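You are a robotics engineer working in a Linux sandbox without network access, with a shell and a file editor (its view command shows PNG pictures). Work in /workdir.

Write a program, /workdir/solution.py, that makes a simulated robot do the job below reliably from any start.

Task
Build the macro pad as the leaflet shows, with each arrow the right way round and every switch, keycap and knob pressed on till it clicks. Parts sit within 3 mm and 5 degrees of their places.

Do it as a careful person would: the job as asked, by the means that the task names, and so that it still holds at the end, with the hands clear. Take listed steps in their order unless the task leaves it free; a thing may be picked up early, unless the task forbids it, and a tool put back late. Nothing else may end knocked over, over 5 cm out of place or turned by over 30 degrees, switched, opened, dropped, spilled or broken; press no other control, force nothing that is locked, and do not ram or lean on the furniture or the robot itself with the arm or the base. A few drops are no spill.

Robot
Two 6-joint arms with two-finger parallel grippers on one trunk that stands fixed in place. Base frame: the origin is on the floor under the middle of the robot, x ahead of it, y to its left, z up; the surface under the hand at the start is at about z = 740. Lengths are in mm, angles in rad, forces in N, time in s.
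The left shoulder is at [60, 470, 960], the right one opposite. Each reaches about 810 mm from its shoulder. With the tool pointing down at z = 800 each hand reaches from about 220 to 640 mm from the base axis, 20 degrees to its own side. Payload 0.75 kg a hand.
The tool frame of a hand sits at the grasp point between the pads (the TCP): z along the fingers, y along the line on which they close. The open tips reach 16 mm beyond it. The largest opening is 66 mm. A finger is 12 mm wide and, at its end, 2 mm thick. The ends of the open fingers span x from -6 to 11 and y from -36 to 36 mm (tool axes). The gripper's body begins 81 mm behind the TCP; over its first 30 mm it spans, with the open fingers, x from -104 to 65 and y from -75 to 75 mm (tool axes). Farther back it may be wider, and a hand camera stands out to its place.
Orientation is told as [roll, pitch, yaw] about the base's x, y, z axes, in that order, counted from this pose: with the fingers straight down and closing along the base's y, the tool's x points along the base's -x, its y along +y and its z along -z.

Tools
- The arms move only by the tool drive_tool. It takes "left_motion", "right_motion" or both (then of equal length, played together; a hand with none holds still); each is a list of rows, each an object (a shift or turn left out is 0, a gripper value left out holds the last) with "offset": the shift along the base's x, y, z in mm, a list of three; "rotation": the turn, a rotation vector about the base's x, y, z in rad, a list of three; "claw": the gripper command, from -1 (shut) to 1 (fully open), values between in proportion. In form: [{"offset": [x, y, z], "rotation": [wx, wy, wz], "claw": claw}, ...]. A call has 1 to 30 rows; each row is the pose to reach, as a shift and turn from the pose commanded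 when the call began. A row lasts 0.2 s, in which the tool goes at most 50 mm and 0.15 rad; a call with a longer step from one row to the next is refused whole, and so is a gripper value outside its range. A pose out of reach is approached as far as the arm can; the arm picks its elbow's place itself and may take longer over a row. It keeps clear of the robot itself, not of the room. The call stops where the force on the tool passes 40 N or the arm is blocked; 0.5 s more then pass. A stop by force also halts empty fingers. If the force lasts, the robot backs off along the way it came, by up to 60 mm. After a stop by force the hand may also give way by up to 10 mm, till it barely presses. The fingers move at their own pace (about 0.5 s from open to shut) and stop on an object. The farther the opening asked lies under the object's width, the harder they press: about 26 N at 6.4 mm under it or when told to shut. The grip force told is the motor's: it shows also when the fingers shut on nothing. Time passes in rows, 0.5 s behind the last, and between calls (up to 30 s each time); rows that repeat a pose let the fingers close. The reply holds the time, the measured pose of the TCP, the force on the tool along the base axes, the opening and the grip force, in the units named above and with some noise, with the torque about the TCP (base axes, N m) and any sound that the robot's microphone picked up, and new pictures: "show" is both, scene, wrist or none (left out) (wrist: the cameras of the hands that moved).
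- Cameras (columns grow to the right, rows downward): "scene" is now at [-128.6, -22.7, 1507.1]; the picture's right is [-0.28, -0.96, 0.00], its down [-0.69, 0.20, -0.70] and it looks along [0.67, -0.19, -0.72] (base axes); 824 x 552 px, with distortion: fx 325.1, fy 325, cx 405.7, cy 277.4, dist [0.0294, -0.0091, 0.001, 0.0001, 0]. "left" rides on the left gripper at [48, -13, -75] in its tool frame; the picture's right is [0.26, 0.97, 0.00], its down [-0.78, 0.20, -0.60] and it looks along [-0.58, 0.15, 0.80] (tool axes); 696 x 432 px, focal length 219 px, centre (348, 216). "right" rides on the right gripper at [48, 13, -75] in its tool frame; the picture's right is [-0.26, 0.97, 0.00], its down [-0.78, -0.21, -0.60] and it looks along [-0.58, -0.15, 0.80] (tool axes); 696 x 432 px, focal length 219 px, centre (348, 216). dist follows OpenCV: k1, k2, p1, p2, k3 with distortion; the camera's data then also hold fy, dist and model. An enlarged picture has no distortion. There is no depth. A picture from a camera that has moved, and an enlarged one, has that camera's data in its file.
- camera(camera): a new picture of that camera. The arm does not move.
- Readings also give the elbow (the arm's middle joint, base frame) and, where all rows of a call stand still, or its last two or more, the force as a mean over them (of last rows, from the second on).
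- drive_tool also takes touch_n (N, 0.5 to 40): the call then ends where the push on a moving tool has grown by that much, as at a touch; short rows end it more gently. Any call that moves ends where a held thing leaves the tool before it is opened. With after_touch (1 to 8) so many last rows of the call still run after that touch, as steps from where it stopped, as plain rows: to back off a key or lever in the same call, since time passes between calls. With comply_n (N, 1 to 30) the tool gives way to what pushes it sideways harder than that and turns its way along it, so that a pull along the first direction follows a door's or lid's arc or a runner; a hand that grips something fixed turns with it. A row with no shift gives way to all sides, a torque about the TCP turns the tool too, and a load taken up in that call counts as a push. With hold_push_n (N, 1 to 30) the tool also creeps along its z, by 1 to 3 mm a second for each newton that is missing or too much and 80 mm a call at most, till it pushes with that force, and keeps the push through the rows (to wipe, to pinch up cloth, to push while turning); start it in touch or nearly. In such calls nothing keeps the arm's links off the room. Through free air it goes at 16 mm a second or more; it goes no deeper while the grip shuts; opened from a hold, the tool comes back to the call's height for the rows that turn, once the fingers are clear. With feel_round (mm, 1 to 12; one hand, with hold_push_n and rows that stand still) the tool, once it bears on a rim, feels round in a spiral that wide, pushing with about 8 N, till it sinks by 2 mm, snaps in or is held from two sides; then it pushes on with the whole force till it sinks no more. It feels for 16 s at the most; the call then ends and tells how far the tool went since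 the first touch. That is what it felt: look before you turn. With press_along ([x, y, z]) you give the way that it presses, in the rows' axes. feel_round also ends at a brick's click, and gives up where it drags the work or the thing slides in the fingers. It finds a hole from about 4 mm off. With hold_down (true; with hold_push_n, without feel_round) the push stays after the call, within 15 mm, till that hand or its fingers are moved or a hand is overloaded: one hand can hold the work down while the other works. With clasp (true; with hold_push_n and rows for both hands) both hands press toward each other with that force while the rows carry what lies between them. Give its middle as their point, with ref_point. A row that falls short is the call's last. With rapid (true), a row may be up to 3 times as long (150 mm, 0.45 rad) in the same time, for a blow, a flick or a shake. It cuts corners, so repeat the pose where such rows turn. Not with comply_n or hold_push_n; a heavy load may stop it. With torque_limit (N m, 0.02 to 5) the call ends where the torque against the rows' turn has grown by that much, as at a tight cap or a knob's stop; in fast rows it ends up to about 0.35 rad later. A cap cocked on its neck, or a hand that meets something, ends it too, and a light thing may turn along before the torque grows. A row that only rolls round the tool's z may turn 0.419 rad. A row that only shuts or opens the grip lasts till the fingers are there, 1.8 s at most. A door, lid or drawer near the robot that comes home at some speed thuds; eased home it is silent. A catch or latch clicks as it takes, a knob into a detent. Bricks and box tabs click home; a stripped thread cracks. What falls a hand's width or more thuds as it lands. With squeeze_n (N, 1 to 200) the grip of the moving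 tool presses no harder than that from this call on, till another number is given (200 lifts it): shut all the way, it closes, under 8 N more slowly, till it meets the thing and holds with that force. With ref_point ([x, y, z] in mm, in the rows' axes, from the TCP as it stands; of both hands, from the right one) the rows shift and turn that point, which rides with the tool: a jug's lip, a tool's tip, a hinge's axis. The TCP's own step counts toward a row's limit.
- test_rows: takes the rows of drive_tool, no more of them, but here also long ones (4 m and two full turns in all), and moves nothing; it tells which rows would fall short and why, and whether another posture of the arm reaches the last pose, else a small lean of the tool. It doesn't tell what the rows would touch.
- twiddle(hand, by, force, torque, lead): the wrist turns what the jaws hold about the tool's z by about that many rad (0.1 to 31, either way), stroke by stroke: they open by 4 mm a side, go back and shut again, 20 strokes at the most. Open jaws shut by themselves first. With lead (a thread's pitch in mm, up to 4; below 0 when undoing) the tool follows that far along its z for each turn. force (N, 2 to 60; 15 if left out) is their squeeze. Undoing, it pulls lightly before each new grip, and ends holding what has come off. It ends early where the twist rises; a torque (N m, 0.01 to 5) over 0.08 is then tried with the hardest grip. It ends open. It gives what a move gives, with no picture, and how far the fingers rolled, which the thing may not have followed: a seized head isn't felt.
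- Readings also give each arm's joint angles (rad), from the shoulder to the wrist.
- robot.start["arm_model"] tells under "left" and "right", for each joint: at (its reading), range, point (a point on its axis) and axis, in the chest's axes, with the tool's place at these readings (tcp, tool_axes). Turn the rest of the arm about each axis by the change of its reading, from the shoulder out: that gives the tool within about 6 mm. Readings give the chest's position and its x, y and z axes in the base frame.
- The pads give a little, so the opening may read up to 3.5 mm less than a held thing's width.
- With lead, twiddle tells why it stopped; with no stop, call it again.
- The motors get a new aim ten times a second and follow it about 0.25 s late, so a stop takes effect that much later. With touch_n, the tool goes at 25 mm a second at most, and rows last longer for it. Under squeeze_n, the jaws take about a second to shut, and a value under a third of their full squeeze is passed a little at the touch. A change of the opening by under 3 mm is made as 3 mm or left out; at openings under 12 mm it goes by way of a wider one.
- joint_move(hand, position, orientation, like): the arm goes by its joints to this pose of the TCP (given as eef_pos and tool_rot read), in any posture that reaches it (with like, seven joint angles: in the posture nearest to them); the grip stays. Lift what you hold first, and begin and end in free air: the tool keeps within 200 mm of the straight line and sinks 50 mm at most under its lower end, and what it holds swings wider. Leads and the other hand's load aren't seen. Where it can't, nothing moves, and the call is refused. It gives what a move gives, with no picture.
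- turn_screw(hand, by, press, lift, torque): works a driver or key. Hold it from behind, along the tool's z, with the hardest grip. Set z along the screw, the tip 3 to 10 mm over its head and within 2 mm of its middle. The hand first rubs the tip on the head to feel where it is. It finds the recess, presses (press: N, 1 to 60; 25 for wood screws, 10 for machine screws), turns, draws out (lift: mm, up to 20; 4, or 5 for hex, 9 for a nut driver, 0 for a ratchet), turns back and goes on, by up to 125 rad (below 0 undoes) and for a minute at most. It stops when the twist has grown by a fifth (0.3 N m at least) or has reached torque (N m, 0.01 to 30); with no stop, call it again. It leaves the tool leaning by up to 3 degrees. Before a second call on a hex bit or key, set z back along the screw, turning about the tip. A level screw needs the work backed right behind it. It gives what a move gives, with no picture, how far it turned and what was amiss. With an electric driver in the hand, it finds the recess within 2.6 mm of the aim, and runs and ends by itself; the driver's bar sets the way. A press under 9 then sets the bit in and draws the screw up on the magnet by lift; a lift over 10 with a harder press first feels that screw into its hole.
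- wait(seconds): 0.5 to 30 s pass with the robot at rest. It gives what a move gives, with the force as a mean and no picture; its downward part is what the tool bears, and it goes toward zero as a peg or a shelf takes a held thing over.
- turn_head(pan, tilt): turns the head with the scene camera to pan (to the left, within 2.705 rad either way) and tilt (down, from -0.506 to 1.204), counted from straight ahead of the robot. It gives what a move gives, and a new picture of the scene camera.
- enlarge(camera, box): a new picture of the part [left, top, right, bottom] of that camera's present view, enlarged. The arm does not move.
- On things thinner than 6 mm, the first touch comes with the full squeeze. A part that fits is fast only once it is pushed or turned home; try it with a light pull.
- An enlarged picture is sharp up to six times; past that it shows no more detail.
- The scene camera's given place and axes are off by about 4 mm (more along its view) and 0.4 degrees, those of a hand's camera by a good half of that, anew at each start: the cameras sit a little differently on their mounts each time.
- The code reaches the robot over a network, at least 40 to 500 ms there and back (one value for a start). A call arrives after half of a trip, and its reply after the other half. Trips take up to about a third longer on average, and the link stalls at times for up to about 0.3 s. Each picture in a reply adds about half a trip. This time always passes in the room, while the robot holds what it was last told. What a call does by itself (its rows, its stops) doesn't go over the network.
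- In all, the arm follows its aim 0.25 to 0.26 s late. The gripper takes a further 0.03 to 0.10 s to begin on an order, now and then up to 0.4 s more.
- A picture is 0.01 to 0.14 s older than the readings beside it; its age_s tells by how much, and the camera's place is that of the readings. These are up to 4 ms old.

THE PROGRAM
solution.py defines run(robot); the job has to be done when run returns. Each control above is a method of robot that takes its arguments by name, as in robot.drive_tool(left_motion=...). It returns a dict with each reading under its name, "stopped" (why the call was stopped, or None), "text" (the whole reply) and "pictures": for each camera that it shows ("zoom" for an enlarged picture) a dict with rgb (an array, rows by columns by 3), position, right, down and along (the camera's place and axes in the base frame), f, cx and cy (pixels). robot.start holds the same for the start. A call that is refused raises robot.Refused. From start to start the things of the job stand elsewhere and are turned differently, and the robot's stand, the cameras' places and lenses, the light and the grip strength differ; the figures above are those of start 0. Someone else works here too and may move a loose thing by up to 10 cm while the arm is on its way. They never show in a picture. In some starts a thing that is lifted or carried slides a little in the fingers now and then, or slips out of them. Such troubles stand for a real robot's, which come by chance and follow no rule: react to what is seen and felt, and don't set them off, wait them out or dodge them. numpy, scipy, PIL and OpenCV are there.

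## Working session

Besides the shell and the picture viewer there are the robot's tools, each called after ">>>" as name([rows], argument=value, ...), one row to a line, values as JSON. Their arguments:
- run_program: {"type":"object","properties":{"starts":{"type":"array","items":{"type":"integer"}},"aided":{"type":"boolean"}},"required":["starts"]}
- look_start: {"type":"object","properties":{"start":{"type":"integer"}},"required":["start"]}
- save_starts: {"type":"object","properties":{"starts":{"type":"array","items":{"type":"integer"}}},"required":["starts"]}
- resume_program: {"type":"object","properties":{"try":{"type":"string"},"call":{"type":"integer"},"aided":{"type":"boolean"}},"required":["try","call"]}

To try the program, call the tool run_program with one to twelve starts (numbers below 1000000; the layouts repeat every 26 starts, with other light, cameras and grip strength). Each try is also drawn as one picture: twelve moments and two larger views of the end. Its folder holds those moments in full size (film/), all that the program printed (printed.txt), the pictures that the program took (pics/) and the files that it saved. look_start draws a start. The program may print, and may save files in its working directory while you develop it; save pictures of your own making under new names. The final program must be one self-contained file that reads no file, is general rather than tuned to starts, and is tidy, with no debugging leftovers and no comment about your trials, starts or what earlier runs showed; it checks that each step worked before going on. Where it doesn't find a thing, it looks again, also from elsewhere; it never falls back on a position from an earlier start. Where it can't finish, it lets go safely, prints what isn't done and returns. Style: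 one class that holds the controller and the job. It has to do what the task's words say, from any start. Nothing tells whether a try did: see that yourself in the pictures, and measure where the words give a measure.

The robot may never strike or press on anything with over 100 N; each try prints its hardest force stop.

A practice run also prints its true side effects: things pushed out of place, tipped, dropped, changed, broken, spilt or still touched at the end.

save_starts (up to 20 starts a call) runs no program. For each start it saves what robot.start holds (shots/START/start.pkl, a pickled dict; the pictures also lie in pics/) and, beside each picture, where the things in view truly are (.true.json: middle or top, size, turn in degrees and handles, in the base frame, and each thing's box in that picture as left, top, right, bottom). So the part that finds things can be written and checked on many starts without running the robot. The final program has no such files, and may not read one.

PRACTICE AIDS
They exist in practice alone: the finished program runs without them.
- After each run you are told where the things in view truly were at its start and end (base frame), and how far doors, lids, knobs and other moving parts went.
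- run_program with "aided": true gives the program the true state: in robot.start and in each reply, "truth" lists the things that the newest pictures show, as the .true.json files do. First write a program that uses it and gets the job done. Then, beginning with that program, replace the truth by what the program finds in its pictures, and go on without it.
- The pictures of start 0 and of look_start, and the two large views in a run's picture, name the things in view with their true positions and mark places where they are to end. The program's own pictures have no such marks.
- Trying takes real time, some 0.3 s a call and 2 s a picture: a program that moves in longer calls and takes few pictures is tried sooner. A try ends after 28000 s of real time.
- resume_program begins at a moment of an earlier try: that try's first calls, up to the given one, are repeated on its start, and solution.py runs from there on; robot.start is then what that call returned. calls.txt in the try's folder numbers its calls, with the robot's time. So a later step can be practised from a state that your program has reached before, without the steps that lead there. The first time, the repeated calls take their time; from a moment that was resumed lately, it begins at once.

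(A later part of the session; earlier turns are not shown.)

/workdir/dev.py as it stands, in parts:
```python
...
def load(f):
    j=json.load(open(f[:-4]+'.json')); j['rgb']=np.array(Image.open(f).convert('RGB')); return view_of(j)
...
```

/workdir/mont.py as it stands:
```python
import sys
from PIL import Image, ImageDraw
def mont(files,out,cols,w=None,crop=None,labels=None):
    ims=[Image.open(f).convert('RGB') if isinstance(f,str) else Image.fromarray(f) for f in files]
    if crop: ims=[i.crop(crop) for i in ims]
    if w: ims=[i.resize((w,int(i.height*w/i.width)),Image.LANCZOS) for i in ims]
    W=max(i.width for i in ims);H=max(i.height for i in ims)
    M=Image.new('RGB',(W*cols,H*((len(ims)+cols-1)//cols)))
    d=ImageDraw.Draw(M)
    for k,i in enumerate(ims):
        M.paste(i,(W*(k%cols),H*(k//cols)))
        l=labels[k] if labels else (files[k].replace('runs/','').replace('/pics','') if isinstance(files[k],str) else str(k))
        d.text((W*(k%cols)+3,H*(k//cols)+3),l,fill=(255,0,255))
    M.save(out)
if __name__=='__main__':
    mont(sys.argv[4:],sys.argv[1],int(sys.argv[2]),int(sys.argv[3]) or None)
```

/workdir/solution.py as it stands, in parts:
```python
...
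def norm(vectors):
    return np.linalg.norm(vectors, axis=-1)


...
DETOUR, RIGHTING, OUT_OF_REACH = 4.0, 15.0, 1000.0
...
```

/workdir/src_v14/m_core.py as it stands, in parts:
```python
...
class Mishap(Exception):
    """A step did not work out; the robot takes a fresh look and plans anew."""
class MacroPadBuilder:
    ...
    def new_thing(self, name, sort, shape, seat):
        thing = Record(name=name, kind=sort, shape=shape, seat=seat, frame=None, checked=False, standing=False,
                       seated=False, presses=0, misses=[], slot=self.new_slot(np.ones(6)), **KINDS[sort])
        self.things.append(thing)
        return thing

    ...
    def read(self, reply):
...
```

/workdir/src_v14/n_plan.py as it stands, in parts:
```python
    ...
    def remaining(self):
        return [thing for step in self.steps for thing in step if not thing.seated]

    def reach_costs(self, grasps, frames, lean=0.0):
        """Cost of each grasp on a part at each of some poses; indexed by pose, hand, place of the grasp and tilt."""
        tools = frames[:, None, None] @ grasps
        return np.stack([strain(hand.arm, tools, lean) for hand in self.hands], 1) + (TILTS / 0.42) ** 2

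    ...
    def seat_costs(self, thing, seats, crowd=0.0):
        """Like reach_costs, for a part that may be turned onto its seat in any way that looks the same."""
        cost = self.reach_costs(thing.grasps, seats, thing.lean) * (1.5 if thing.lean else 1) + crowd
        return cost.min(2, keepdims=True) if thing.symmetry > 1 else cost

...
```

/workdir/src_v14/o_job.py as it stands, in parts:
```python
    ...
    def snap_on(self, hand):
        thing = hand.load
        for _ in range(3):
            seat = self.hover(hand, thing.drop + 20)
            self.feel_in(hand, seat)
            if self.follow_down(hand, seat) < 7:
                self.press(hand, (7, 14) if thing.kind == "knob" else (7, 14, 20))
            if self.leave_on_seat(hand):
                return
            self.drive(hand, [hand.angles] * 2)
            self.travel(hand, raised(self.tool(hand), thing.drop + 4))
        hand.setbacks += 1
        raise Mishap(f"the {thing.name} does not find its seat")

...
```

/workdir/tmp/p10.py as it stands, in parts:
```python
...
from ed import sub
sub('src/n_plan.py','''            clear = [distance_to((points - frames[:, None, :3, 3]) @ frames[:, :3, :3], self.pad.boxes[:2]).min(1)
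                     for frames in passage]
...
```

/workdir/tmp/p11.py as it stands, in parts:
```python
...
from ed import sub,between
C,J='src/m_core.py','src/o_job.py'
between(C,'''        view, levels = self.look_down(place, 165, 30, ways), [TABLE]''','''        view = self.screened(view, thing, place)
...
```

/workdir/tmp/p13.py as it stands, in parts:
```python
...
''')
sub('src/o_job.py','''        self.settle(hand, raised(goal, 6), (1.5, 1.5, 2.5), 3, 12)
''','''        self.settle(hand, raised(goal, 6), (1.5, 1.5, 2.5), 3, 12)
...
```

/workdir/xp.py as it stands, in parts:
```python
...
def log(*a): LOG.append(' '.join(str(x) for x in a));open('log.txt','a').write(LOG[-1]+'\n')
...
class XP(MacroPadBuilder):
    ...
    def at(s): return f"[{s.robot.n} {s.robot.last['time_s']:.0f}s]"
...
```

>>> run_program(starts=[1066,1067,1068,1069,1070,1071,1072,1073,1074,1075,1076,1077])

```text
start 1066: the program ran to its end; ended at 879 s after 414 calls; force stops 0; side effects: none; picture: runs/056_start1066/film.png
truly, at the start (base frame, mm): macro pad case middle [520.0, -60.0, 750.0], turned -145.0 degrees; keypad circuit board middle [389.0, -315.0, 749.0], turned 157.0 degrees; switch plate middle [338.0, -146.0, 756.0], turned -78.0 degrees; key switch middle [338.0, 86.0, 748.0], turned -123.0 degrees; red keycap middle [602.0, -211.0, 746.0], turned -87.0 degrees; key switch middle [377.0, 59.0, 748.0], turned -100.0 degrees; orange keycap middle [559.0, -158.0, 746.0], turned 74.0 degrees; key switch middle [462.0, 75.0, 748.0], turned -88.0 degrees; yellow keycap middle [500.0, -217.0, 746.0], turned 22.0 degrees; key switch middle [405.0, -47.0, 748.0], turned -119.0 degrees; green keycap middle [425.0, -188.0, 746.0], turned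 -156.0 degrees; key switch middle [509.0, 85.0, 748.0], turned -72.0 degrees; blue keycap middle [451.0, -297.0, 746.0], turned 90.0 degrees; key switch middle [424.0, 68.0, 748.0], turned -70.0 degrees; purple keycap middle [382.0, -262.0, 746.0], turned 100.0 degrees; gold knob middle [563.0, 117.0, 748.0], turned 20.0 degrees
truly, at the end (base frame, mm): macro pad case middle [448.0, -121.0, 750.0], turned -176.0 degrees; keypad circuit board middle [449.0, -123.0, 761.0], turned -176.0 degrees; switch plate middle [449.0, -123.0, 756.0], turned -176.0 degrees; key switch middle [444.0, -110.0, 762.0], turned -86.0 degrees; red keycap middle [495.0, -134.0, 769.0], turned -87.0 degrees; key switch middle [494.0, -107.0, 762.0], turned -177.0 degrees; orange keycap middle [470.0, -135.0, 769.0], turned -176.0 degrees; key switch middle [495.0, -134.0, 762.0], turned -175.0 degrees; yellow keycap middle [445.0, -137.0, 769.0], turned 4.0 degrees; key switch middle [469.0, -109.0, 762.0], turned -176.0 degrees; green keycap middle [494.0, -107.0, 769.0], turned -177.0 degrees; key switch middle [470.0, -135.0, 762.0], turned -85.0 degrees; blue keycap middle [469.0, -109.0, 769.0], turned -176.0 degrees; key switch middle [445.0, -137.0, 762.0], turned -86.0 degrees; purple keycap middle [444.0, -110.0, 769.0], turned -176.0 degrees; gold knob middle [410.0, -140.0, 769.0], turned 143.0 degrees
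The macro pad is built.

start 1067: the program ran to its end; ended at 851 s after 389 calls; force stops 0; side effects: none; picture: runs/056_start1067/film.png
truly, at the start (base frame, mm): macro pad case middle [466.0, 1.0, 750.0], turned -103.0 degrees; keypad circuit board middle [450.0, 195.0, 764.0], turned 175.0 degrees; switch plate middle [310.0, -56.0, 756.0], turned -80.0 degrees; red keycap middle [595.0, -95.0, 746.0], turned -78.0 degrees; key switch middle [398.0, 169.0, 748.0], turned -102.0 degrees; orange keycap middle [439.0, -133.0, 746.0], turned 65.0 degrees; yellow keycap middle [534.0, -134.0, 746.0], turned -127.0 degrees; key switch middle [447.0, 159.0, 748.0], turned -102.0 degrees; green keycap middle [482.0, -155.0, 746.0], turned 82.0 degrees; blue keycap middle [430.0, -197.0, 746.0], turned -130.0 degrees; key switch middle [496.0, 148.0, 748.0], turned -102.0 degrees; purple keycap middle [468.0, -238.0, 746.0], turned 141.0 degrees; gold knob middle [552.0, 70.0, 748.0], turned 70.0 degrees; silver knob middle [555.0, -88.0, 748.0], turned -60.0 degrees; plate rest middle [310.0, -56.0, 747.0], turned -80.0 degrees; yellow plug middle [345.0, -294.0, 748.0], turned 90.0 degrees
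truly, at the end (base frame, mm): macro pad case middle [401.0, -4.0, 750.0], turned -60.0 degrees; keypad circuit board middle [403.0, -4.0, 761.0], turned -60.0 degrees; switch plate middle [403.0, -4.0, 756.0], turned -60.0 degrees; key switch middle [417.0, 0.0, 762.0], turned 119.0 degrees; red keycap middle [392.0, 43.0, 769.0], turned -61.0 degrees; key switch middle [404.0, 21.0, 762.0], turned -150.0 degrees; orange keycap middle [404.0, 21.0, 769.0], turned -60.0 degrees; key switch middle [394.0, -14.0, 762.0], turned 120.0 degrees; yellow keycap middle [417.0, 0.0, 769.0], turned -151.0 degrees; key switch middle [369.0, 29.0, 762.0], turned -151.0 degrees; green keycap middle [369.0, 29.0, 769.0], turned -61.0 degrees; key switch middle [381.0, 8.0, 762.0], turned 119.0 degrees; blue keycap middle [381.0, 8.0, 769.0], turned -61.0 degrees; key switch middle [392.0, 43.0, 762.0], turned -153.0 degrees; purple keycap middle [394.0, -14.0, 769.0], turned -59.0 degrees; gold knob middle [435.0, -31.0, 769.0], turned 104.0 degrees
The macro pad is built.

start 1068: the program ran to its end; ended at 984 s after 481 calls; force stops 0; side effects: none; picture: runs/056_start1068/film.png
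truly, at the start (base frame, mm): macro pad case middle [535.0, 80.0, 750.0], turned -145.0 degrees; keypad circuit board middle [349.0, 139.0, 760.0], turned 133.0 degrees; switch plate middle [299.0, -68.0, 756.0], turned -94.0 degrees; key switch middle [407.0, 239.0, 748.0], turned -100.0 degrees; red keycap middle [568.0, -48.0, 746.0], turned -71.0 degrees; key switch middle [403.0, 147.0, 748.0], turned -104.0 degrees; orange keycap middle [396.0, 18.0, 746.0], turned -6.0 degrees; key switch middle [471.0, 220.0, 748.0], turned -97.0 degrees; yellow keycap middle [423.0, -195.0, 746.0], turned 60.0 degrees; key switch middle [458.0, 187.0, 748.0], turned -83.0 degrees; green keycap middle [479.0, -155.0, 746.0], turned 178.0 degrees; key switch middle [572.0, 242.0, 748.0], turned -61.0 degrees; blue keycap middle [571.0, -101.0, 746.0], turned -7.0 degrees; key switch middle [533.0, 229.0, 748.0], turned -100.0 degrees; purple keycap middle [466.0, -53.0, 746.0], turned -58.0 degrees; gold knob middle [586.0, 200.0, 748.0], turned -165.0 degrees
truly, at the end (base frame, mm): macro pad case middle [394.0, 45.0, 750.0], turned 36.0 degrees; keypad circuit board middle [392.0, 47.0, 761.0], turned 36.0 degrees; switch plate middle [392.0, 47.0, 756.0], turned 36.0 degrees; key switch middle [403.0, 38.0, 762.0], turned -54.0 degrees; red keycap middle [347.0, 31.0, 769.0], turned 36.0 degrees; key switch middle [383.0, 24.0, 762.0], turned -144.0 degrees; orange keycap middle [367.0, 46.0, 769.0], turned 35.0 degrees; key switch middle [347.0, 31.0, 762.0], turned -143.0 degrees; yellow keycap middle [388.0, 60.0, 769.0], turned 125.0 degrees; key switch middle [388.0, 60.0, 762.0], turned -145.0 degrees; green keycap middle [363.0, 9.0, 769.0], turned 35.0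 degrees; key switch middle [363.0, 9.0, 762.0], turned -54.0 degrees; blue keycap middle [383.0, 24.0, 769.0], turned 34.0 degrees; key switch middle [367.0, 46.0, 762.0], turned -145.0 degrees; purple keycap middle [403.0, 38.0, 769.0], turned 35.0 degrees; gold knob middle [417.0, 81.0, 769.0], turned -105.0 degrees
Trouble: the orange is not where it was
Trouble: the silver sits badly in the fingers
Trouble: the silver sits badly in the fingers
The macro pad is built.

start 1069: the program ran to its end; ended at 924 s after 436 calls; force stops 0; side effects: none; picture: runs/056_start1069/film.png
truly, at the start (base frame, mm): macro pad case middle [451.0, -55.0, 750.0], turned 2.0 degrees; keypad circuit board middle [492.0, 64.0, 765.0], turned 92.0 degrees; switch plate middle [327.0, -243.0, 756.0], turned -101.0 degrees; key switch middle [416.0, 123.0, 748.0], turned -60.0 degrees; red keycap middle [416.0, -218.0, 746.0], turned -33.0 degrees; key switch middle [405.0, 42.0, 748.0], turned -57.0 degrees; orange keycap middle [622.0, -237.0, 746.0], turned 37.0 degrees; key switch middle [470.0, 85.0, 748.0], turned -90.0 degrees; yellow keycap middle [570.0, -237.0, 746.0], turned 39.0 degrees; key switch middle [470.0, 35.0, 748.0], turned -90.0 degrees; green keycap middle [557.0, -138.0, 746.0], turned 64.0 degrees; key switch middle [520.0, 85.0, 748.0], turned -90.0 degrees; blue keycap middle [495.0, -316.0, 746.0], turned -57.0 degrees; purple keycap middle [406.0, -261.0, 746.0], turned -74.0 degrees; gold knob middle [558.0, 107.0, 748.0], turned 108.0 degrees; silver knob middle [474.0, -191.0, 748.0], turned -56.0 degrees
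truly, at the end (base frame, mm): macro pad case middle [434.0, -51.0, 750.0], turned -6.0 degrees; keypad circuit board middle [434.0, -48.0, 761.0], turned -6.0 degrees; switch plate middle [434.0, -48.0, 756.0], turned -6.0 degrees; key switch middle [412.0, -59.0, 762.0], turned 82.0 degrees; red keycap middle [390.0, -29.0, 769.0], turned -96.0 degrees; key switch middle [437.0, -61.0, 762.0], turned -97.0 degrees; orange keycap middle [415.0, -32.0, 769.0], turned -7.0 degrees; yellow keycap middle [440.0, -35.0, 769.0], turned -7.0 degrees; key switch middle [440.0, -35.0, 762.0], turned -98.0 degrees; green keycap middle [387.0, -56.0, 769.0], turned -7.0 degrees; blue keycap middle [412.0, -59.0, 769.0], turned -8.0 degrees; key switch middle [387.0, -56.0, 762.0], turned 173.0 degrees; purple keycap middle [437.0, -61.0, 769.0], turned -7.0 degrees; gold knob middle [475.0, -39.0, 769.0], turned 7.0 degrees; silver knob middle [472.0, -65.0, 769.0], turned -61.0 degrees; fan shroud middle [343.0, 410.0, 758.0], turned -90.0 degrees
The macro pad is built.

start 1070: the program ran to its end; ended at 1102 s after 437 calls; force stops 0; side effects: none; picture: runs/056_start1070/film.png
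truly, at the start (base frame, mm): macro pad case middle [519.0, 32.0, 750.0], turned -119.0 degrees; keypad circuit board middle [322.0, 157.0, 760.0], turned 77.0 degrees; switch plate middle [302.0, -92.0, 756.0], turned -101.0 degrees; key switch middle [436.0, 215.0, 748.0], turned -108.0 degrees; red keycap middle [499.0, -164.0, 746.0], turned -112.0 degrees; key switch middle [420.0, 13.0, 748.0], turned -86.0 degrees; orange keycap middle [404.0, -45.0, 746.0], turned 170.0 degrees; key switch middle [420.0, 123.0, 748.0], turned -113.0 degrees; yellow keycap middle [406.0, -171.0, 746.0], turned 9.0 degrees; key switch middle [464.0, 151.0, 748.0], turned -70.0 degrees; green keycap middle [497.0, -102.0, 746.0], turned -89.0 degrees; key switch middle [562.0, 199.0, 748.0], turned -68.0 degrees; blue keycap middle [470.0, -240.0, 746.0], turned -110.0 degrees; key switch middle [424.0, 88.0, 748.0], turned -84.0 degrees; purple keycap middle [377.0, -108.0, 746.0], turned 75.0 degrees; gold knob middle [562.0, 152.0, 748.0], turned -19.0 degrees
truly, at the end (base frame, mm): macro pad case middle [379.0, -2.0, 750.0], turned -40.0 degrees; keypad circuit board middle [381.0, 0.0, 761.0], turned -40.0 degrees; switch plate middle [381.0, 0.0, 756.0], turned -40.0 degrees; key switch middle [356.0, 3.0, 762.0], turned 141.0 degrees; red keycap middle [354.0, 40.0, 769.0], turned -131.0 degrees; key switch middle [337.0, 19.0, 762.0], turned -38.0 degrees; orange keycap middle [373.0, 24.0, 769.0], turned -40.0 degrees; key switch middle [375.0, -13.0, 762.0], turned -129.0 degrees; yellow keycap middle [393.0, 8.0, 769.0], turned 49.0 degrees; key switch middle [393.0, 8.0, 762.0], turned -40.0 degrees; green keycap middle [337.0, 19.0, 769.0], turned -39.0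 degrees; key switch middle [354.0, 40.0, 762.0], turned -39.0 degrees; blue keycap middle [356.0, 3.0, 769.0], turned -40.0 degrees; key switch middle [373.0, 24.0, 762.0], turned -39.0 degrees; purple keycap middle [375.0, -13.0, 769.0], turned -39.0 degrees; gold knob middle [420.0, -15.0, 769.0], turned -66.0 degrees
Trouble: the board is not where it was
The macro pad is built.

start 1071: the program ran to its end; ended at 1673 s after 643 calls; force stops 0; side effects: none; picture: runs/056_start1071/film.png
truly, at the start (base frame, mm): macro pad case middle [550.0, 64.0, 750.0], turned -84.0 degrees; keypad circuit board middle [336.0, 143.0, 757.0], turned -111.0 degrees; switch plate middle [304.0, -51.0, 756.0], turned -85.0 degrees; key switch middle [420.0, 270.0, 748.0], turned -100.0 degrees; red keycap middle [472.0, 21.0, 746.0], turned 58.0 degrees; key switch middle [442.0, 66.0, 748.0], turned -75.0 degrees; orange keycap middle [574.0, -42.0, 746.0], turned 167.0 degrees; key switch middle [418.0, 232.0, 748.0], turned -86.0 degrees; yellow keycap middle [565.0, -97.0, 746.0], turned -141.0 degrees; key switch middle [553.0, 199.0, 748.0], turned -93.0 degrees; green keycap middle [461.0, -77.0, 746.0], turned 138.0 degrees; key switch middle [469.0, 260.0, 748.0], turned -114.0 degrees; blue keycap middle [460.0, -174.0, 746.0], turned -170.0 degrees; key switch middle [473.0, 172.0, 748.0], turned -61.0 degrees; purple keycap middle [403.0, -80.0, 746.0], turned 129.0 degrees; gold knob middle [591.0, 212.0, 748.0], turned -32.0 degrees
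truly, at the end (base frame, mm): macro pad case middle [462.0, 166.0, 750.0], turned -19.0 degrees; keypad circuit board middle [463.0, 169.0, 761.0], turned -19.0 degrees; switch plate middle [463.0, 169.0, 756.0], turned -19.0 degrees; key switch middle [471.0, 180.0, 762.0], turned -21.0 degrees; red keycap middle [424.0, 197.0, 769.0], turned -110.0 degrees; key switch middle [424.0, 197.0, 762.0], turned 72.0 degrees; orange keycap middle [447.0, 189.0, 769.0], turned -19.0 degrees; key switch middle [438.0, 163.0, 762.0], turned -18.0 degrees; yellow keycap middle [471.0, 180.0, 769.0], turned -109.0 degrees; key switch middle [447.0, 189.0, 762.0], turned 161.0 degrees; green keycap middle [415.0, 171.0, 769.0], turned -20.0 degrees; key switch middle [462.0, 155.0, 762.0], turned 160.0 degrees; blue keycap middle [438.0, 163.0, 769.0], turned -19.0 degrees; key switch middle [415.0, 171.0, 762.0], turned -108.0 degrees; purple keycap middle [462.0, 155.0, 769.0], turned -19.0 degrees; gold knob middle [505.0, 168.0, 769.0], turned -121.0 degrees
Trouble: the switch is not where it was
Trouble: stopped in row 16 (right hand): the held thing left the tool; the commanded pose is now the measured one
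The macro pad is built.

start 1072: the program ran to its end; ended at 1215 s after 580 calls; force stops 0; side effects: none; picture: runs/056_start1072/film.png
truly, at the start (base frame, mm): macro pad case middle [474.0, 110.0, 750.0], turned 139.0 degrees; keypad circuit board middle [333.0, 302.0, 761.0], turned -162.0 degrees; switch plate middle [337.0, -58.0, 756.0], turned -90.0 degrees; red keycap middle [528.0, -35.0, 746.0], turned 158.0 degrees; key switch middle [392.0, 219.0, 748.0], turned -61.0 degrees; orange keycap middle [472.0, -24.0, 746.0], turned -103.0 degrees; key switch middle [400.0, 329.0, 748.0], turned -61.0 degrees; yellow keycap middle [586.0, -42.0, 746.0], turned -135.0 degrees; key switch middle [467.0, 213.0, 748.0], turned -108.0 degrees; green keycap middle [342.0, 34.0, 746.0], turned -69.0 degrees; key switch middle [585.0, 195.0, 748.0], turned -109.0 degrees; blue keycap middle [472.0, -64.0, 746.0], turned 86.0 degrees; key switch middle [584.0, 156.0, 748.0], turned -82.0 degrees; purple keycap middle [419.0, -103.0, 746.0], turned -77.0 degrees; gold knob middle [474.0, 307.0, 748.0], turned 146.0 degrees; silver knob middle [655.0, -104.0, 748.0], turned -54.0 degrees
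truly, at the end (base frame, mm): macro pad case middle [335.0, 59.0, 750.0], turned 4.0 degrees; keypad circuit board middle [335.0, 61.0, 761.0], turned 4.0 degrees; switch plate middle [335.0, 61.0, 756.0], turned 4.0 degrees; red keycap middle [288.0, 71.0, 769.0], turned 93.0 degrees; key switch middle [290.0, 44.0, 762.0], turned -173.0 degrees; orange keycap middle [313.0, 73.0, 769.0], turned 5.0 degrees; key switch middle [338.0, 75.0, 762.0], turned -176.0 degrees; yellow keycap middle [338.0, 75.0, 769.0], turned -177.0 degrees; key switch middle [340.0, 48.0, 762.0], turned -175.0 degrees; green keycap middle [290.0, 44.0, 769.0], turned 5.0 degrees; blue keycap middle [315.0, 46.0, 769.0], turned 4.0 degrees; key switch middle [288.0, 71.0, 762.0], turned 7.0 degrees; purple keycap middle [340.0, 48.0, 769.0], turned 4.0 degrees; gold knob middle [374.0, 78.0, 769.0], turned -117.0 degrees; silver knob middle [376.0, 51.0, 769.0], turned 28.0 degrees; scorched fan middle [335.0, 420.0, 750.0], turned -90.0 degrees
Trouble: the case is not where it was
Trouble: stopped in row 4 (left hand): the held thing left the tool; the commanded pose is now the measured one
Trouble: the hand does not get to its place
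Trouble: the hand does not get to its place
Trouble: the hand does not get to its place
Trouble: the hand does not get to its place
The macro pad is built.

start 1073: the program ran to its end; ended at 815 s after 407 calls; force stops 0; side effects: none; picture: runs/056_start1073/film.png
truly, at the start (base frame, mm): macro pad case middle [470.0, 109.0, 750.0], turned 170.0 degrees; keypad circuit board middle [338.0, 306.0, 749.0], turned 147.0 degrees; switch plate middle [328.0, 60.0, 756.0], turned -87.0 degrees; key switch middle [462.0, 190.0, 748.0], turned -84.0 degrees; red keycap middle [521.0, -12.0, 746.0], turned -81.0 degrees; key switch middle [382.0, 211.0, 748.0], turned -127.0 degrees; orange keycap middle [471.0, -13.0, 746.0], turned -30.0 degrees; key switch middle [438.0, 283.0, 748.0], turned -110.0 degrees; yellow keycap middle [415.0, -25.0, 746.0], turned -67.0 degrees; key switch middle [579.0, 239.0, 748.0], turned -78.0 degrees; green keycap middle [459.0, 29.0, 746.0], turned 129.0 degrees; key switch middle [488.0, 275.0, 748.0], turned -121.0 degrees; blue keycap middle [512.0, -97.0, 746.0], turned -91.0 degrees; key switch middle [478.0, 237.0, 748.0], turned -80.0 degrees; purple keycap middle [366.0, -108.0, 746.0], turned 160.0 degrees; gold knob middle [567.0, 296.0, 748.0], turned -112.0 degrees
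truly, at the end (base frame, mm): macro pad case middle [438.0, 123.0, 750.0], turned -161.0 degrees; keypad circuit board middle [439.0, 121.0, 761.0], turned -161.0 degrees; switch plate middle [439.0, 121.0, 756.0], turned -161.0 degrees; key switch middle [464.0, 115.0, 762.0], turned -162.0 degrees; red keycap middle [487.0, 123.0, 769.0], turned 20.0 degrees; key switch middle [478.0, 149.0, 762.0], turned -162.0 degrees; orange keycap middle [464.0, 115.0, 769.0], turned -161.0 degrees; key switch middle [455.0, 141.0, 762.0], turned -162.0 degrees; yellow keycap middle [440.0, 107.0, 769.0], turned 20.0 degrees; key switch middle [440.0, 107.0, 762.0], turned -161.0 degrees; green keycap middle [478.0, 149.0, 769.0], turned -160.0 degrees; key switch middle [431.0, 132.0, 762.0], turned -161.0 degrees; blue keycap middle [455.0, 141.0, 769.0], turned -162.0 degrees; key switch middle [487.0, 123.0, 762.0], turned -161.0 degrees; purple keycap middle [431.0, 132.0, 769.0], turned -160.0 degrees; gold knob middle [406.0, 95.0, 769.0], turned -125.0 degrees
The macro pad is built.

start 1074: the program ran to its end; ended at 1319 s after 567 calls; force stops 0; side effects: none; picture: runs/056_start1074/film.png
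truly, at the start (base frame, mm): macro pad case middle [509.0, 13.0, 750.0], turned -56.0 degrees; keypad circuit board middle [336.0, 199.0, 760.0], turned 179.0 degrees; switch plate middle [318.0, -128.0, 756.0], turned -112.0 degrees; key switch middle [321.0, 185.0, 748.0], turned -49.0 degrees; red keycap middle [623.0, -69.0, 746.0], turned 158.0 degrees; key switch middle [367.0, 14.0, 748.0], turned -67.0 degrees; orange keycap middle [456.0, -107.0, 746.0], turned 65.0 degrees; key switch middle [394.0, 55.0, 748.0], turned -68.0 degrees; yellow keycap middle [468.0, -159.0, 746.0], turned -23.0 degrees; key switch middle [445.0, 137.0, 748.0], turned -58.0 degrees; green keycap middle [418.0, -151.0, 746.0], turned -120.0 degrees; key switch middle [428.0, 180.0, 748.0], turned -57.0 degrees; blue keycap middle [525.0, -96.0, 746.0], turned 48.0 degrees; key switch middle [610.0, 26.0, 748.0], turned -58.0 degrees; purple keycap middle [412.0, -245.0, 746.0], turned 139.0 degrees; gold knob middle [600.0, 147.0, 748.0], turned 149.0 degrees
truly, at the end (base frame, mm): macro pad case middle [398.0, 3.0, 750.0], turned 29.0 degrees; keypad circuit board middle [397.0, 5.0, 761.0], turned 29.0 degrees; switch plate middle [397.0, 5.0, 756.0], turned 29.0 degrees; red keycap middle [351.0, -6.0, 769.0], turned -151.0 degrees; key switch middle [373.0, 7.0, 762.0], turned -61.0 degrees; orange keycap middle [373.0, 7.0, 769.0], turned 29.0 degrees; key switch middle [364.0, -29.0, 762.0], turned -151.0 degrees; yellow keycap middle [394.0, 19.0, 769.0], turned -62.0 degrees; key switch middle [351.0, -6.0, 762.0], turned -59.0 degrees; green keycap middle [364.0, -29.0, 769.0], turned 28.0 degrees; key switch middle [394.0, 19.0, 762.0], turned -61.0 degrees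; blue keycap middle [386.0, -17.0, 769.0], turned 29.0 degrees; key switch middle [386.0, -17.0, 762.0], turned -61.0 degrees; purple keycap middle [407.0, -5.0, 769.0], turned 28.0 degrees; gold knob middle [426.0, 36.0, 769.0], turned 179.0 degrees; silver knob middle [439.0, 12.0, 769.0], turned 73.0 degrees
Trouble: the board is not where it was
Trouble: the gold does not snap
Trouble: the silver is not where it was
Trouble: stopped in row 3 (right hand): the held thing left the tool; the commanded pose is now the measured one
The macro pad is built.

start 1075: the program ran to its end; ended at 838 s after 400 calls; force stops 0; side effects: none; picture: runs/056_start1075/film.png
truly, at the start (base frame, mm): macro pad case middle [521.0, -11.0, 750.0], turned 76.0 degrees; keypad circuit board middle [366.0, 130.0, 762.0], turned -26.0 degrees; switch plate middle [330.0, -85.0, 756.0], turned -90.0 degrees; red keycap middle [418.0, -52.0, 746.0], turned -71.0 degrees; key switch middle [378.0, 92.0, 748.0], turned -93.0 degrees; orange keycap middle [477.0, -134.0, 746.0], turned -162.0 degrees; key switch middle [430.0, 142.0, 748.0], turned -92.0 degrees; yellow keycap middle [476.0, -222.0, 746.0], turned 152.0 degrees; key switch middle [428.0, 92.0, 748.0], turned -92.0 degrees; green keycap middle [384.0, 34.0, 746.0], turned 142.0 degrees; key switch middle [596.0, 184.0, 748.0], turned -97.0 degrees; blue keycap middle [523.0, -164.0, 746.0], turned -73.0 degrees; key switch middle [541.0, 151.0, 748.0], turned -55.0 degrees; purple keycap middle [322.0, -200.0, 746.0], turned -121.0 degrees; gold knob middle [586.0, 107.0, 748.0], turned 170.0 degrees; silver knob middle [626.0, -147.0, 748.0], turned -97.0 degrees
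truly, at the end (base frame, mm): macro pad case middle [430.0, 13.0, 750.0], turned -17.0 degrees; keypad circuit board middle [431.0, 16.0, 761.0], turned -17.0 degrees; switch plate middle [431.0, 16.0, 756.0], turned -17.0 degrees; key switch middle [383.0, 16.0, 762.0], turned -106.0 degrees; red keycap middle [390.0, 42.0, 769.0], turned -16.0 degrees; key switch middle [431.0, 2.0, 762.0], turned -16.0 degrees; orange keycap middle [414.0, 35.0, 769.0], turned -17.0 degrees; key switch middle [414.0, 35.0, 762.0], turned -107.0 degrees; yellow keycap middle [438.0, 28.0, 769.0], turned -107.0 degrees; key switch middle [407.0, 9.0, 762.0], turned -106.0 degrees; green keycap middle [383.0, 16.0, 769.0], turned -17.0 degrees; key switch middle [390.0, 42.0, 762.0], turned 163.0 degrees; blue keycap middle [407.0, 9.0, 769.0], turned -17.0 degrees; key switch middle [438.0, 28.0, 762.0], turned -16.0 degrees; purple keycap middle [431.0, 2.0, 769.0], turned -17.0 degrees; gold knob middle [473.0, 18.0, 769.0], turned 121.0 degrees
The macro pad is built.

start 1076: the program ran to its end; ended at 2102 s after 917 calls; force stops 0; side effects: none; picture: runs/056_start1076/film.png
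truly, at the start (base frame, mm): macro pad case middle [460.0, 56.0, 750.0], turned -85.0 degrees; keypad circuit board middle [586.0, 59.0, 749.0], turned -104.0 degrees; switch plate middle [297.0, -69.0, 756.0], turned -96.0 degrees; key switch middle [410.0, 241.0, 748.0], turned -128.0 degrees; red keycap middle [520.0, -106.0, 746.0], turned -96.0 degrees; key switch middle [329.0, 50.0, 748.0], turned -96.0 degrees; orange keycap middle [473.0, -72.0, 746.0], turned 39.0 degrees; key switch middle [412.0, 181.0, 748.0], turned -95.0 degrees; yellow keycap middle [448.0, -179.0, 746.0], turned 1.0 degrees; key switch middle [469.0, 225.0, 748.0], turned -103.0 degrees; green keycap middle [385.0, -82.0, 746.0], turned -8.0 degrees; key switch middle [539.0, 224.0, 748.0], turned -104.0 degrees; blue keycap middle [510.0, -150.0, 746.0], turned -47.0 degrees; key switch middle [545.0, 173.0, 748.0], turned -87.0 degrees; purple keycap middle [458.0, -130.0, 746.0], turned -94.0 degrees; gold knob middle [593.0, 190.0, 748.0], turned 55.0 degrees
truly, at the end (base frame, mm): macro pad case middle [402.0, -7.0, 750.0], turned -34.0 degrees; keypad circuit board middle [403.0, -6.0, 761.0], turned -34.0 degrees; switch plate middle [403.0, -6.0, 756.0], turned -34.0 degrees; key switch middle [358.0, 9.0, 762.0], turned -123.0 degrees; red keycap middle [373.0, 31.0, 769.0], turned -34.0 degrees; key switch middle [414.0, 3.0, 762.0], turned -124.0 degrees; orange keycap middle [394.0, 17.0, 769.0], turned -34.0 degrees; key switch middle [394.0, 17.0, 762.0], turned -123.0 degrees; yellow keycap middle [414.0, 3.0, 769.0], turned -34.0 degrees; key switch middle [378.0, -5.0, 762.0], turned -123.0 degrees; green keycap middle [358.0, 9.0, 769.0], turned -34.0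 degrees; key switch middle [373.0, 31.0, 762.0], turned -123.0 degrees; blue keycap middle [378.0, -5.0, 769.0], turned -34.0 degrees; key switch middle [399.0, -19.0, 762.0], turned -123.0 degrees; purple keycap middle [399.0, -19.0, 769.0], turned -34.0 degrees; gold knob middle [429.0, 194.0, 748.0], turned -69.0 degrees
Trouble: the gold does not find its seat
Trouble: the gold does not find its seat
Trouble: the gold does not find its seat
Trouble: the gold does not find its seat
Trouble: the gold does not find its seat
Trouble: the gold does not find its seat
Trouble: the gold does not find its seat
Trouble: the gold does not find its seat
Trouble: the gold does not find its seat
Trouble: the seat of the gold is out of reach
Not built in: gold

start 1077: the program ran to its end; ended at 1109 s after 475 calls; force stops 0; side effects: none; picture: runs/056_start1077/film.png
truly, at the start (base frame, mm): macro pad case middle [507.0, 66.0, 750.0], turned 62.0 degrees; keypad circuit board middle [350.0, 201.0, 764.0], turned 8.0 degrees; switch plate middle [333.0, -49.0, 756.0], turned -73.0 degrees; key switch middle [405.0, 241.0, 748.0], turned -100.0 degrees; red keycap middle [578.0, -54.0, 746.0], turned 49.0 degrees; key switch middle [397.0, 192.0, 748.0], turned -100.0 degrees; orange keycap middle [413.0, 5.0, 746.0], turned 155.0 degrees; key switch middle [566.0, 234.0, 748.0], turned -127.0 degrees; yellow keycap middle [620.0, -39.0, 746.0], turned -83.0 degrees; key switch middle [398.0, 131.0, 748.0], turned -85.0 degrees; green keycap middle [332.0, 56.0, 746.0], turned -123.0 degrees; key switch middle [480.0, 232.0, 748.0], turned -114.0 degrees; blue keycap middle [443.0, -41.0, 746.0], turned -61.0 degrees; key switch middle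 [469.0, 281.0, 748.0], turned -72.0 degrees; purple keycap middle [428.0, -141.0, 746.0], turned -64.0 degrees; gold knob middle [625.0, 136.0, 748.0], turned 77.0 degrees
truly, at the end (base frame, mm): macro pad case middle [504.0, 142.0, 750.0], turned 19.0 degrees; keypad circuit board middle [503.0, 144.0, 761.0], turned 19.0 degrees; switch plate middle [503.0, 144.0, 756.0], turned 19.0 degrees; key switch middle [512.0, 133.0, 762.0], turned -70.0 degrees; red keycap middle [456.0, 142.0, 769.0], turned 110.0 degrees; orange keycap middle [479.0, 150.0, 769.0], turned 20.0 degrees; key switch middle [465.0, 116.0, 762.0], turned -160.0 degrees; yellow keycap middle [503.0, 158.0, 769.0], turned 20.0 degrees; key switch middle [479.0, 150.0, 762.0], turned -71.0 degrees; green keycap middle [465.0, 116.0, 769.0], turned 19.0 degrees; key switch middle [503.0, 158.0, 762.0], turned -161.0 degrees; blue keycap middle [488.0, 125.0, 769.0], turned 20.0 degrees; key switch middle [456.0, 142.0, 762.0], turned -160.0 degrees; purple keycap middle [512.0, 133.0, 769.0], turned 20.0 degrees; gold knob middle [537.0, 170.0, 769.0], turned 7.0 degrees; silver knob middle [546.0, 145.0, 769.0], turned 20.0 degrees
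The macro pad is built.
```

```bash
cd /workdir; d=runs/056_start1076; ls $d/pics | grep png | sort -n | tr '\n' ' ' | cut -c1-1500; echo; ls $d/film; grep -n "turn_head" $d/calls.txt | cut -d: -f2 | tr '\n' ';'
```

```text
000_left.png 000_right.png 000_scene.png 006_scene.png 007_zoom.png 008_zoom.png 009_zoom.png 010_zoom.png 011_zoom.png 012_zoom.png 015_zoom.png 016_zoom.png 019_zoom.png 022_zoom.png 026_zoom.png 027_zoom.png 030_zoom.png 033_zoom.png 035_scene.png 036_zoom.png 037_zoom.png 038_zoom.png 039_zoom.png 040_zoom.png 041_zoom.png 044_zoom.png 054_zoom.png 057_zoom.png 066_zoom.png 067_zoom.png 069_zoom.png 077_zoom.png 078_zoom.png 081_scene.png 082_zoom.png 083_zoom.png 084_zoom.png 085_zoom.png 086_zoom.png 087_zoom.png 090_zoom.png 098_zoom.png 099_zoom.png 102_zoom.png 110_zoom.png 111_zoom.png 114_scene.png 115_zoom.png 116_zoom.png 117_zoom.png 118_zoom.png 119_zoom.png 120_zoom.png 124_zoom.png 130_zoom.png 131_zoom.png 133_zoom.png 141_zoom.png 142_zoom.png 144_scene.png 145_zoom.png 146_zoom.png 147_zoom.png 148_zoom.png 149_zoom.png 150_zoom.png 153_zoom.png 158_zoom.png 159_zoom.png 172_zoom.png 177_zoom.png 178_zoom.png 191_zoom.png 196_zoom.png 197_zoom.png 210_zoom.png 216_zoom.png 217_zoom.png 229_zoom.png 236_zoom.png 237_zoom.png 248_zoom.png 257_zoom.png 259_zoom.png 265_zoom.png 266_zoom.png 280_zoom.png 287_zoom.png 288_zoom.png 299_zoom.png 305_zoom.png 306_zoom.png 320_zoom.png 325_zoom.png 326_zoom.png 338_zoom.png 343_zoom.png 344_zoom.png 356_zoom.png 361_zoom.png 362_zoom.png 375_zoom.png 384_zoom.png 385_zoom.png 395_zoom.png 400_zoom.png 401_zoom.png 416_zoom.png 423_zoom.png 424_zoom.png 434_zoom.png 435_zoom.png 445_zoom.png 446_zoom.png 458_scene.p

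00_0s.png
01_61s.png
02_135s.png
03_255s.png
04_404s.png
05_626s.png
06_862s.png
07_1051s.png
08_1213s.png
09_1597s.png
10_1854s.png
11_2102s.png
5 10.9 s turn_head;28 67.1 s turn_head;65 153.6 s turn_head;93 212.5 s turn_head;120 268.9 s turn_head;412 944.2 s turn_head;469 1075.5 s turn_head;529 1213.2 s turn_head;584 1338.7 s turn_head;640 1465.6 s turn_head;697 1596.6 s turn_head;754 1730.8 s turn_head;808 1854.2 s turn_head;864 1984.9 s turn_head;902 2072.2 s turn_head;
```

View /workdir/runs/056_start1076/film.png

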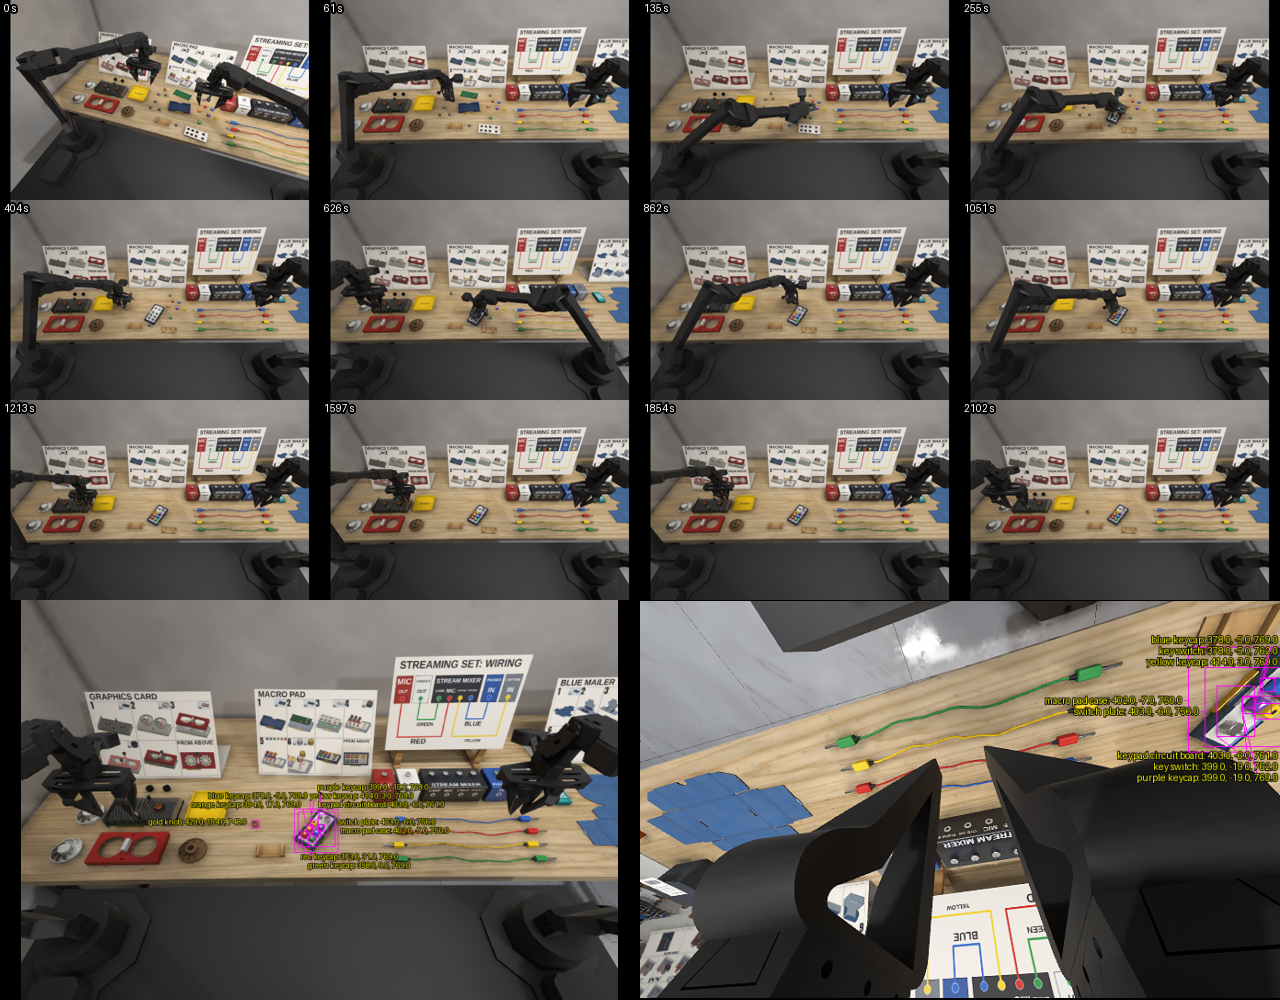

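```bash
cd /workdir && d=runs/056_start1076; ls $d/pics | grep png | sort -n | awk -F_ '$1>455 && $1<600' | tr '\n' ' '; python mont.py tmp/m.png 4 480 $(for n in 400 401 416 423 424 434 435 445 446; do echo $d/pics/${n}_zoom.png; done) $(ls $d/pics/*zoom.png | awk -F'[/_]' '$5>465 && $5<505' | head -7)
```

```text
458_scene.png 459_zoom.png 460_zoom.png 461_zoom.png 462_zoom.png 463_zoom.png 464_zoom.png 471_zoom.png 474_zoom.png 479_zoom.png 480_zoom.png 491_zoom.png 492_zoom.png 502_zoom.png 503_zoom.png 517_scene.png 518_zoom.png 519_zoom.png 520_zoom.png 521_zoom.png 522_zoom.png 523_zoom.png 531_zoom.png 534_zoom.png 541_zoom.png 542_zoom.png 553_zoom.png 554_zoom.png 565_zoom.png 566_zoom.png 579_scene.png 580_zoom.png 581_zoom.png 582_zoom.png 583_zoom.png 584_zoom.png 585_zoom.png 592_zoom.png 594_zoom.png 599_zoom.png 
```

View /workdir/tmp/m.png

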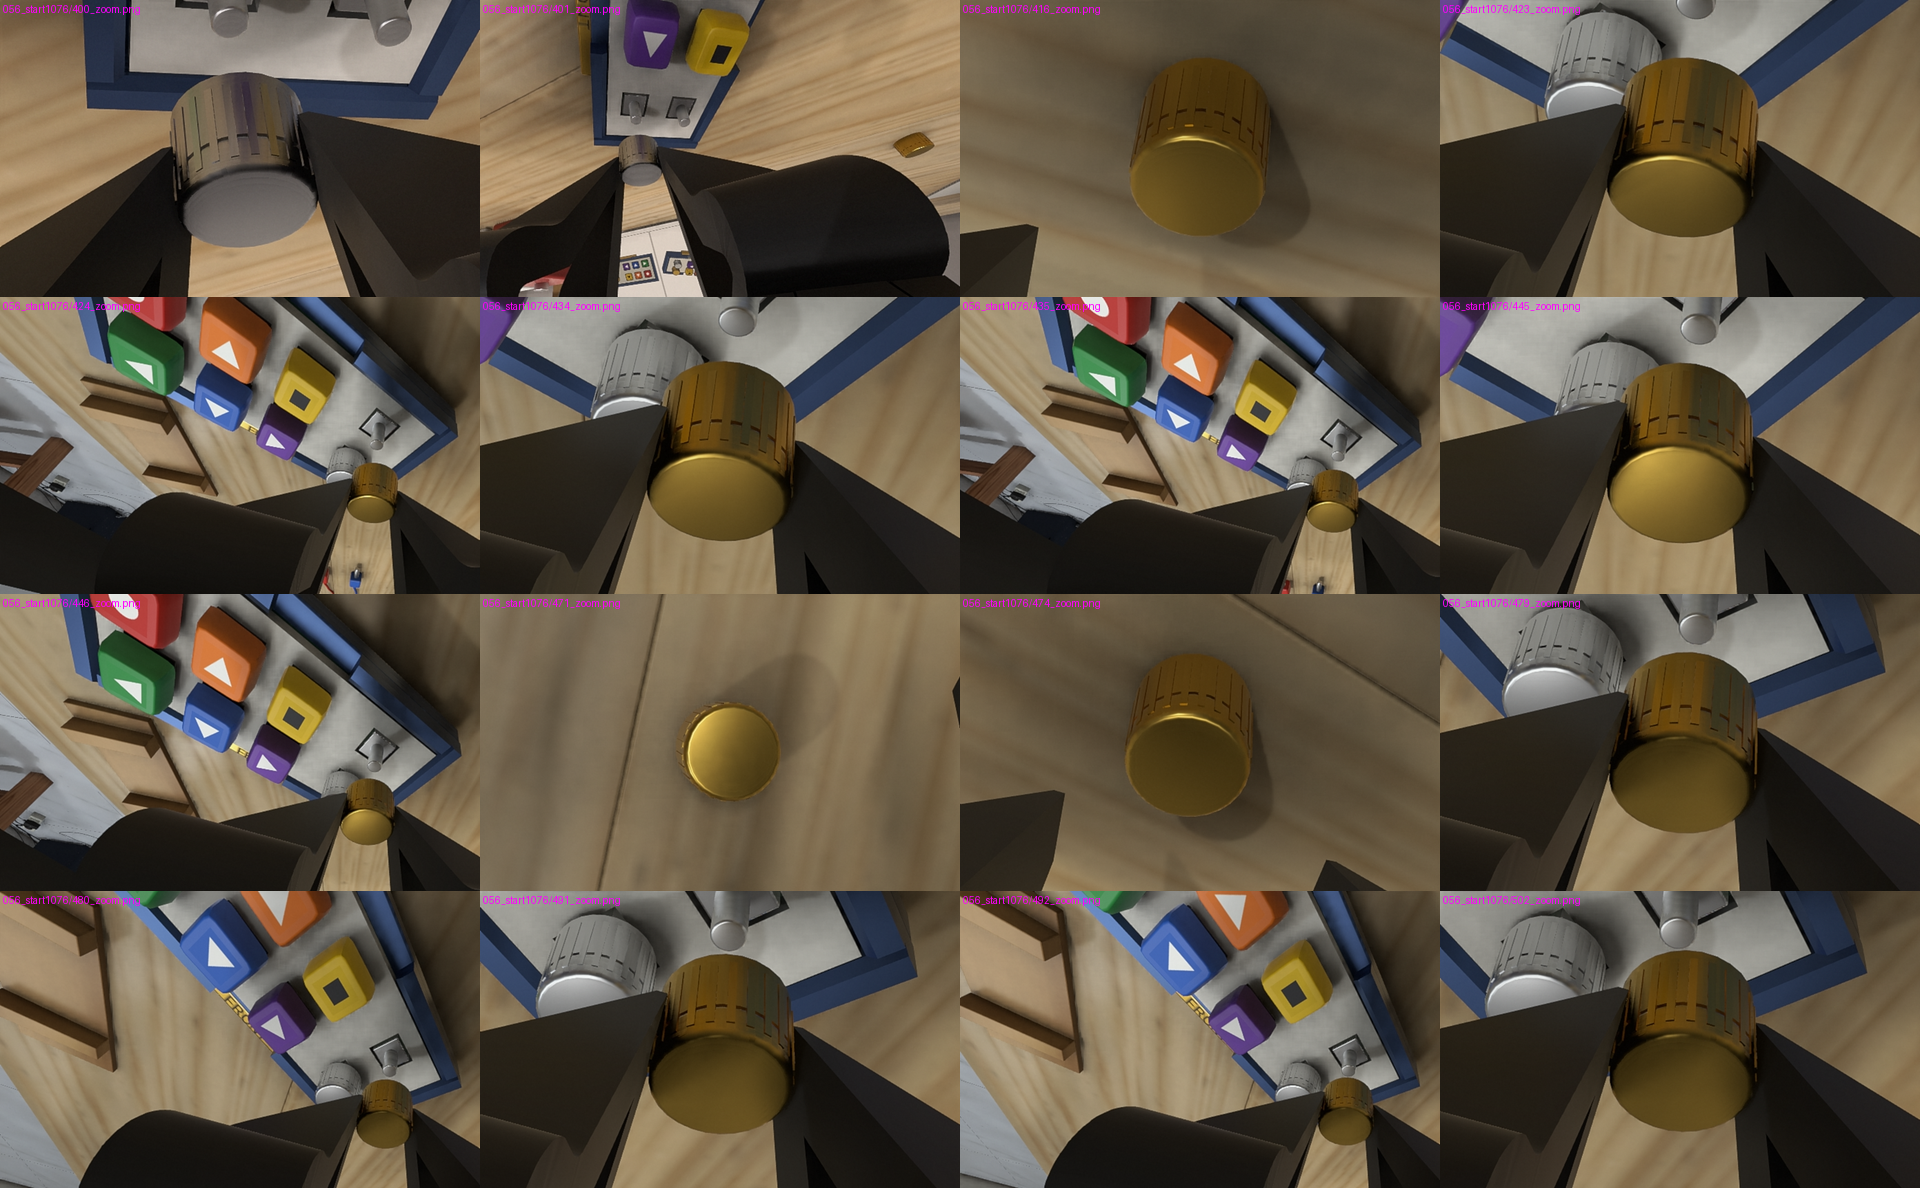

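```bash
cd /workdir && grep -n "class Record" -A12 solution.py | head -16; cat > tmp/p14.py <<'E'
def sub(path, old, new):
    s=open(path).read(); assert s.count(old)==1,(path,old,s.count(old)); open(path,'w').write(s.replace(old,new))
sub('src/m_core.py','''seated=False, presses=0, misses=[], slot''','''seated=False, presses=0, misses=[], failures=[], slot''')
sub('src/n_plan.py','''        """Like reach_costs, for a part that may be turned onto its seat in any way that looks the same."""
        cost = self.reach_costs(thing.grasps, seats, thing.lean) * (1.5 if thing.lean else 1) + crowd
''','''        """Like reach_costs, for a part that may be turned onto its seat in any way that looks the same. A hand that
        has failed to seat it is a worse choice for seats at about that place."""
        cost = self.reach_costs(thing.grasps, seats, thing.lean) * (1.5 if thing.lean else 1) + crowd
        for side, place in thing.failures:
            cost[:, side] += 2.5 * DETOUR * np.exp(-(norm(seats[:, None, None, :3, 3] - place) / 50) ** 2)
''')
sub('src/o_job.py','''        hand.setbacks += 1
        raise Mishap(f"the {thing.name} does not find its seat")''','''        hand.setbacks, self.station = hand.setbacks + 1, None
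        thing.failures.append((self.hands.index(hand), seat[:3, 3]))
        raise Mishap(f"the {thing.name} does not find its seat")''')
E
python tmp/p14.py && ./fin.sh && awk 'length>120' solution.py
cat > e24.py <<'E'
class XQ(XP):
    "makes the last knob, and one cap, fail a few times"
    def feel_in(s,h,seat):
        if not hasattr(s,'sham'):
            c=[x['centre'] for x in s.robot.start['truth'] if 'case' in x['name']]
            s.sham={} if c and abs(c[0][0]-460)<3 and abs(c[0][1]-56)<3 else {1:6,5:3}
        n=len(s.remaining());s.fake=s.sham.get(n,0)>0
        if s.fake: s.sham[n]-=1;log(s.at(),'SHAM',h.load.name,h.name);s.tries.append('~'+h.name[0])
        else: super().feel_in(h,seat)
    def follow_down(s,h,seat): return 20 if s.fake else super().follow_down(h,seat)
XP.STOP=lambda s:s.robot.last['time_s']>1500
E
./mk.sh && cat e24.py >> solution.py && python -m py_compile solution.py
```

```text
25:class Record:
26-    """Some named values."""
27-
28-    def __init__(self, **values):
29-        vars(self).update(values)
30-
31-    def but(self, **changes):
32-        return Record(**{**vars(self), **changes})
33-
34-
35-# ---------------------------------------------------------------- poses
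36-
37-def pose(place=(0, 0, 0), turn=(0, 0, 0)):
2180 solution.py
```

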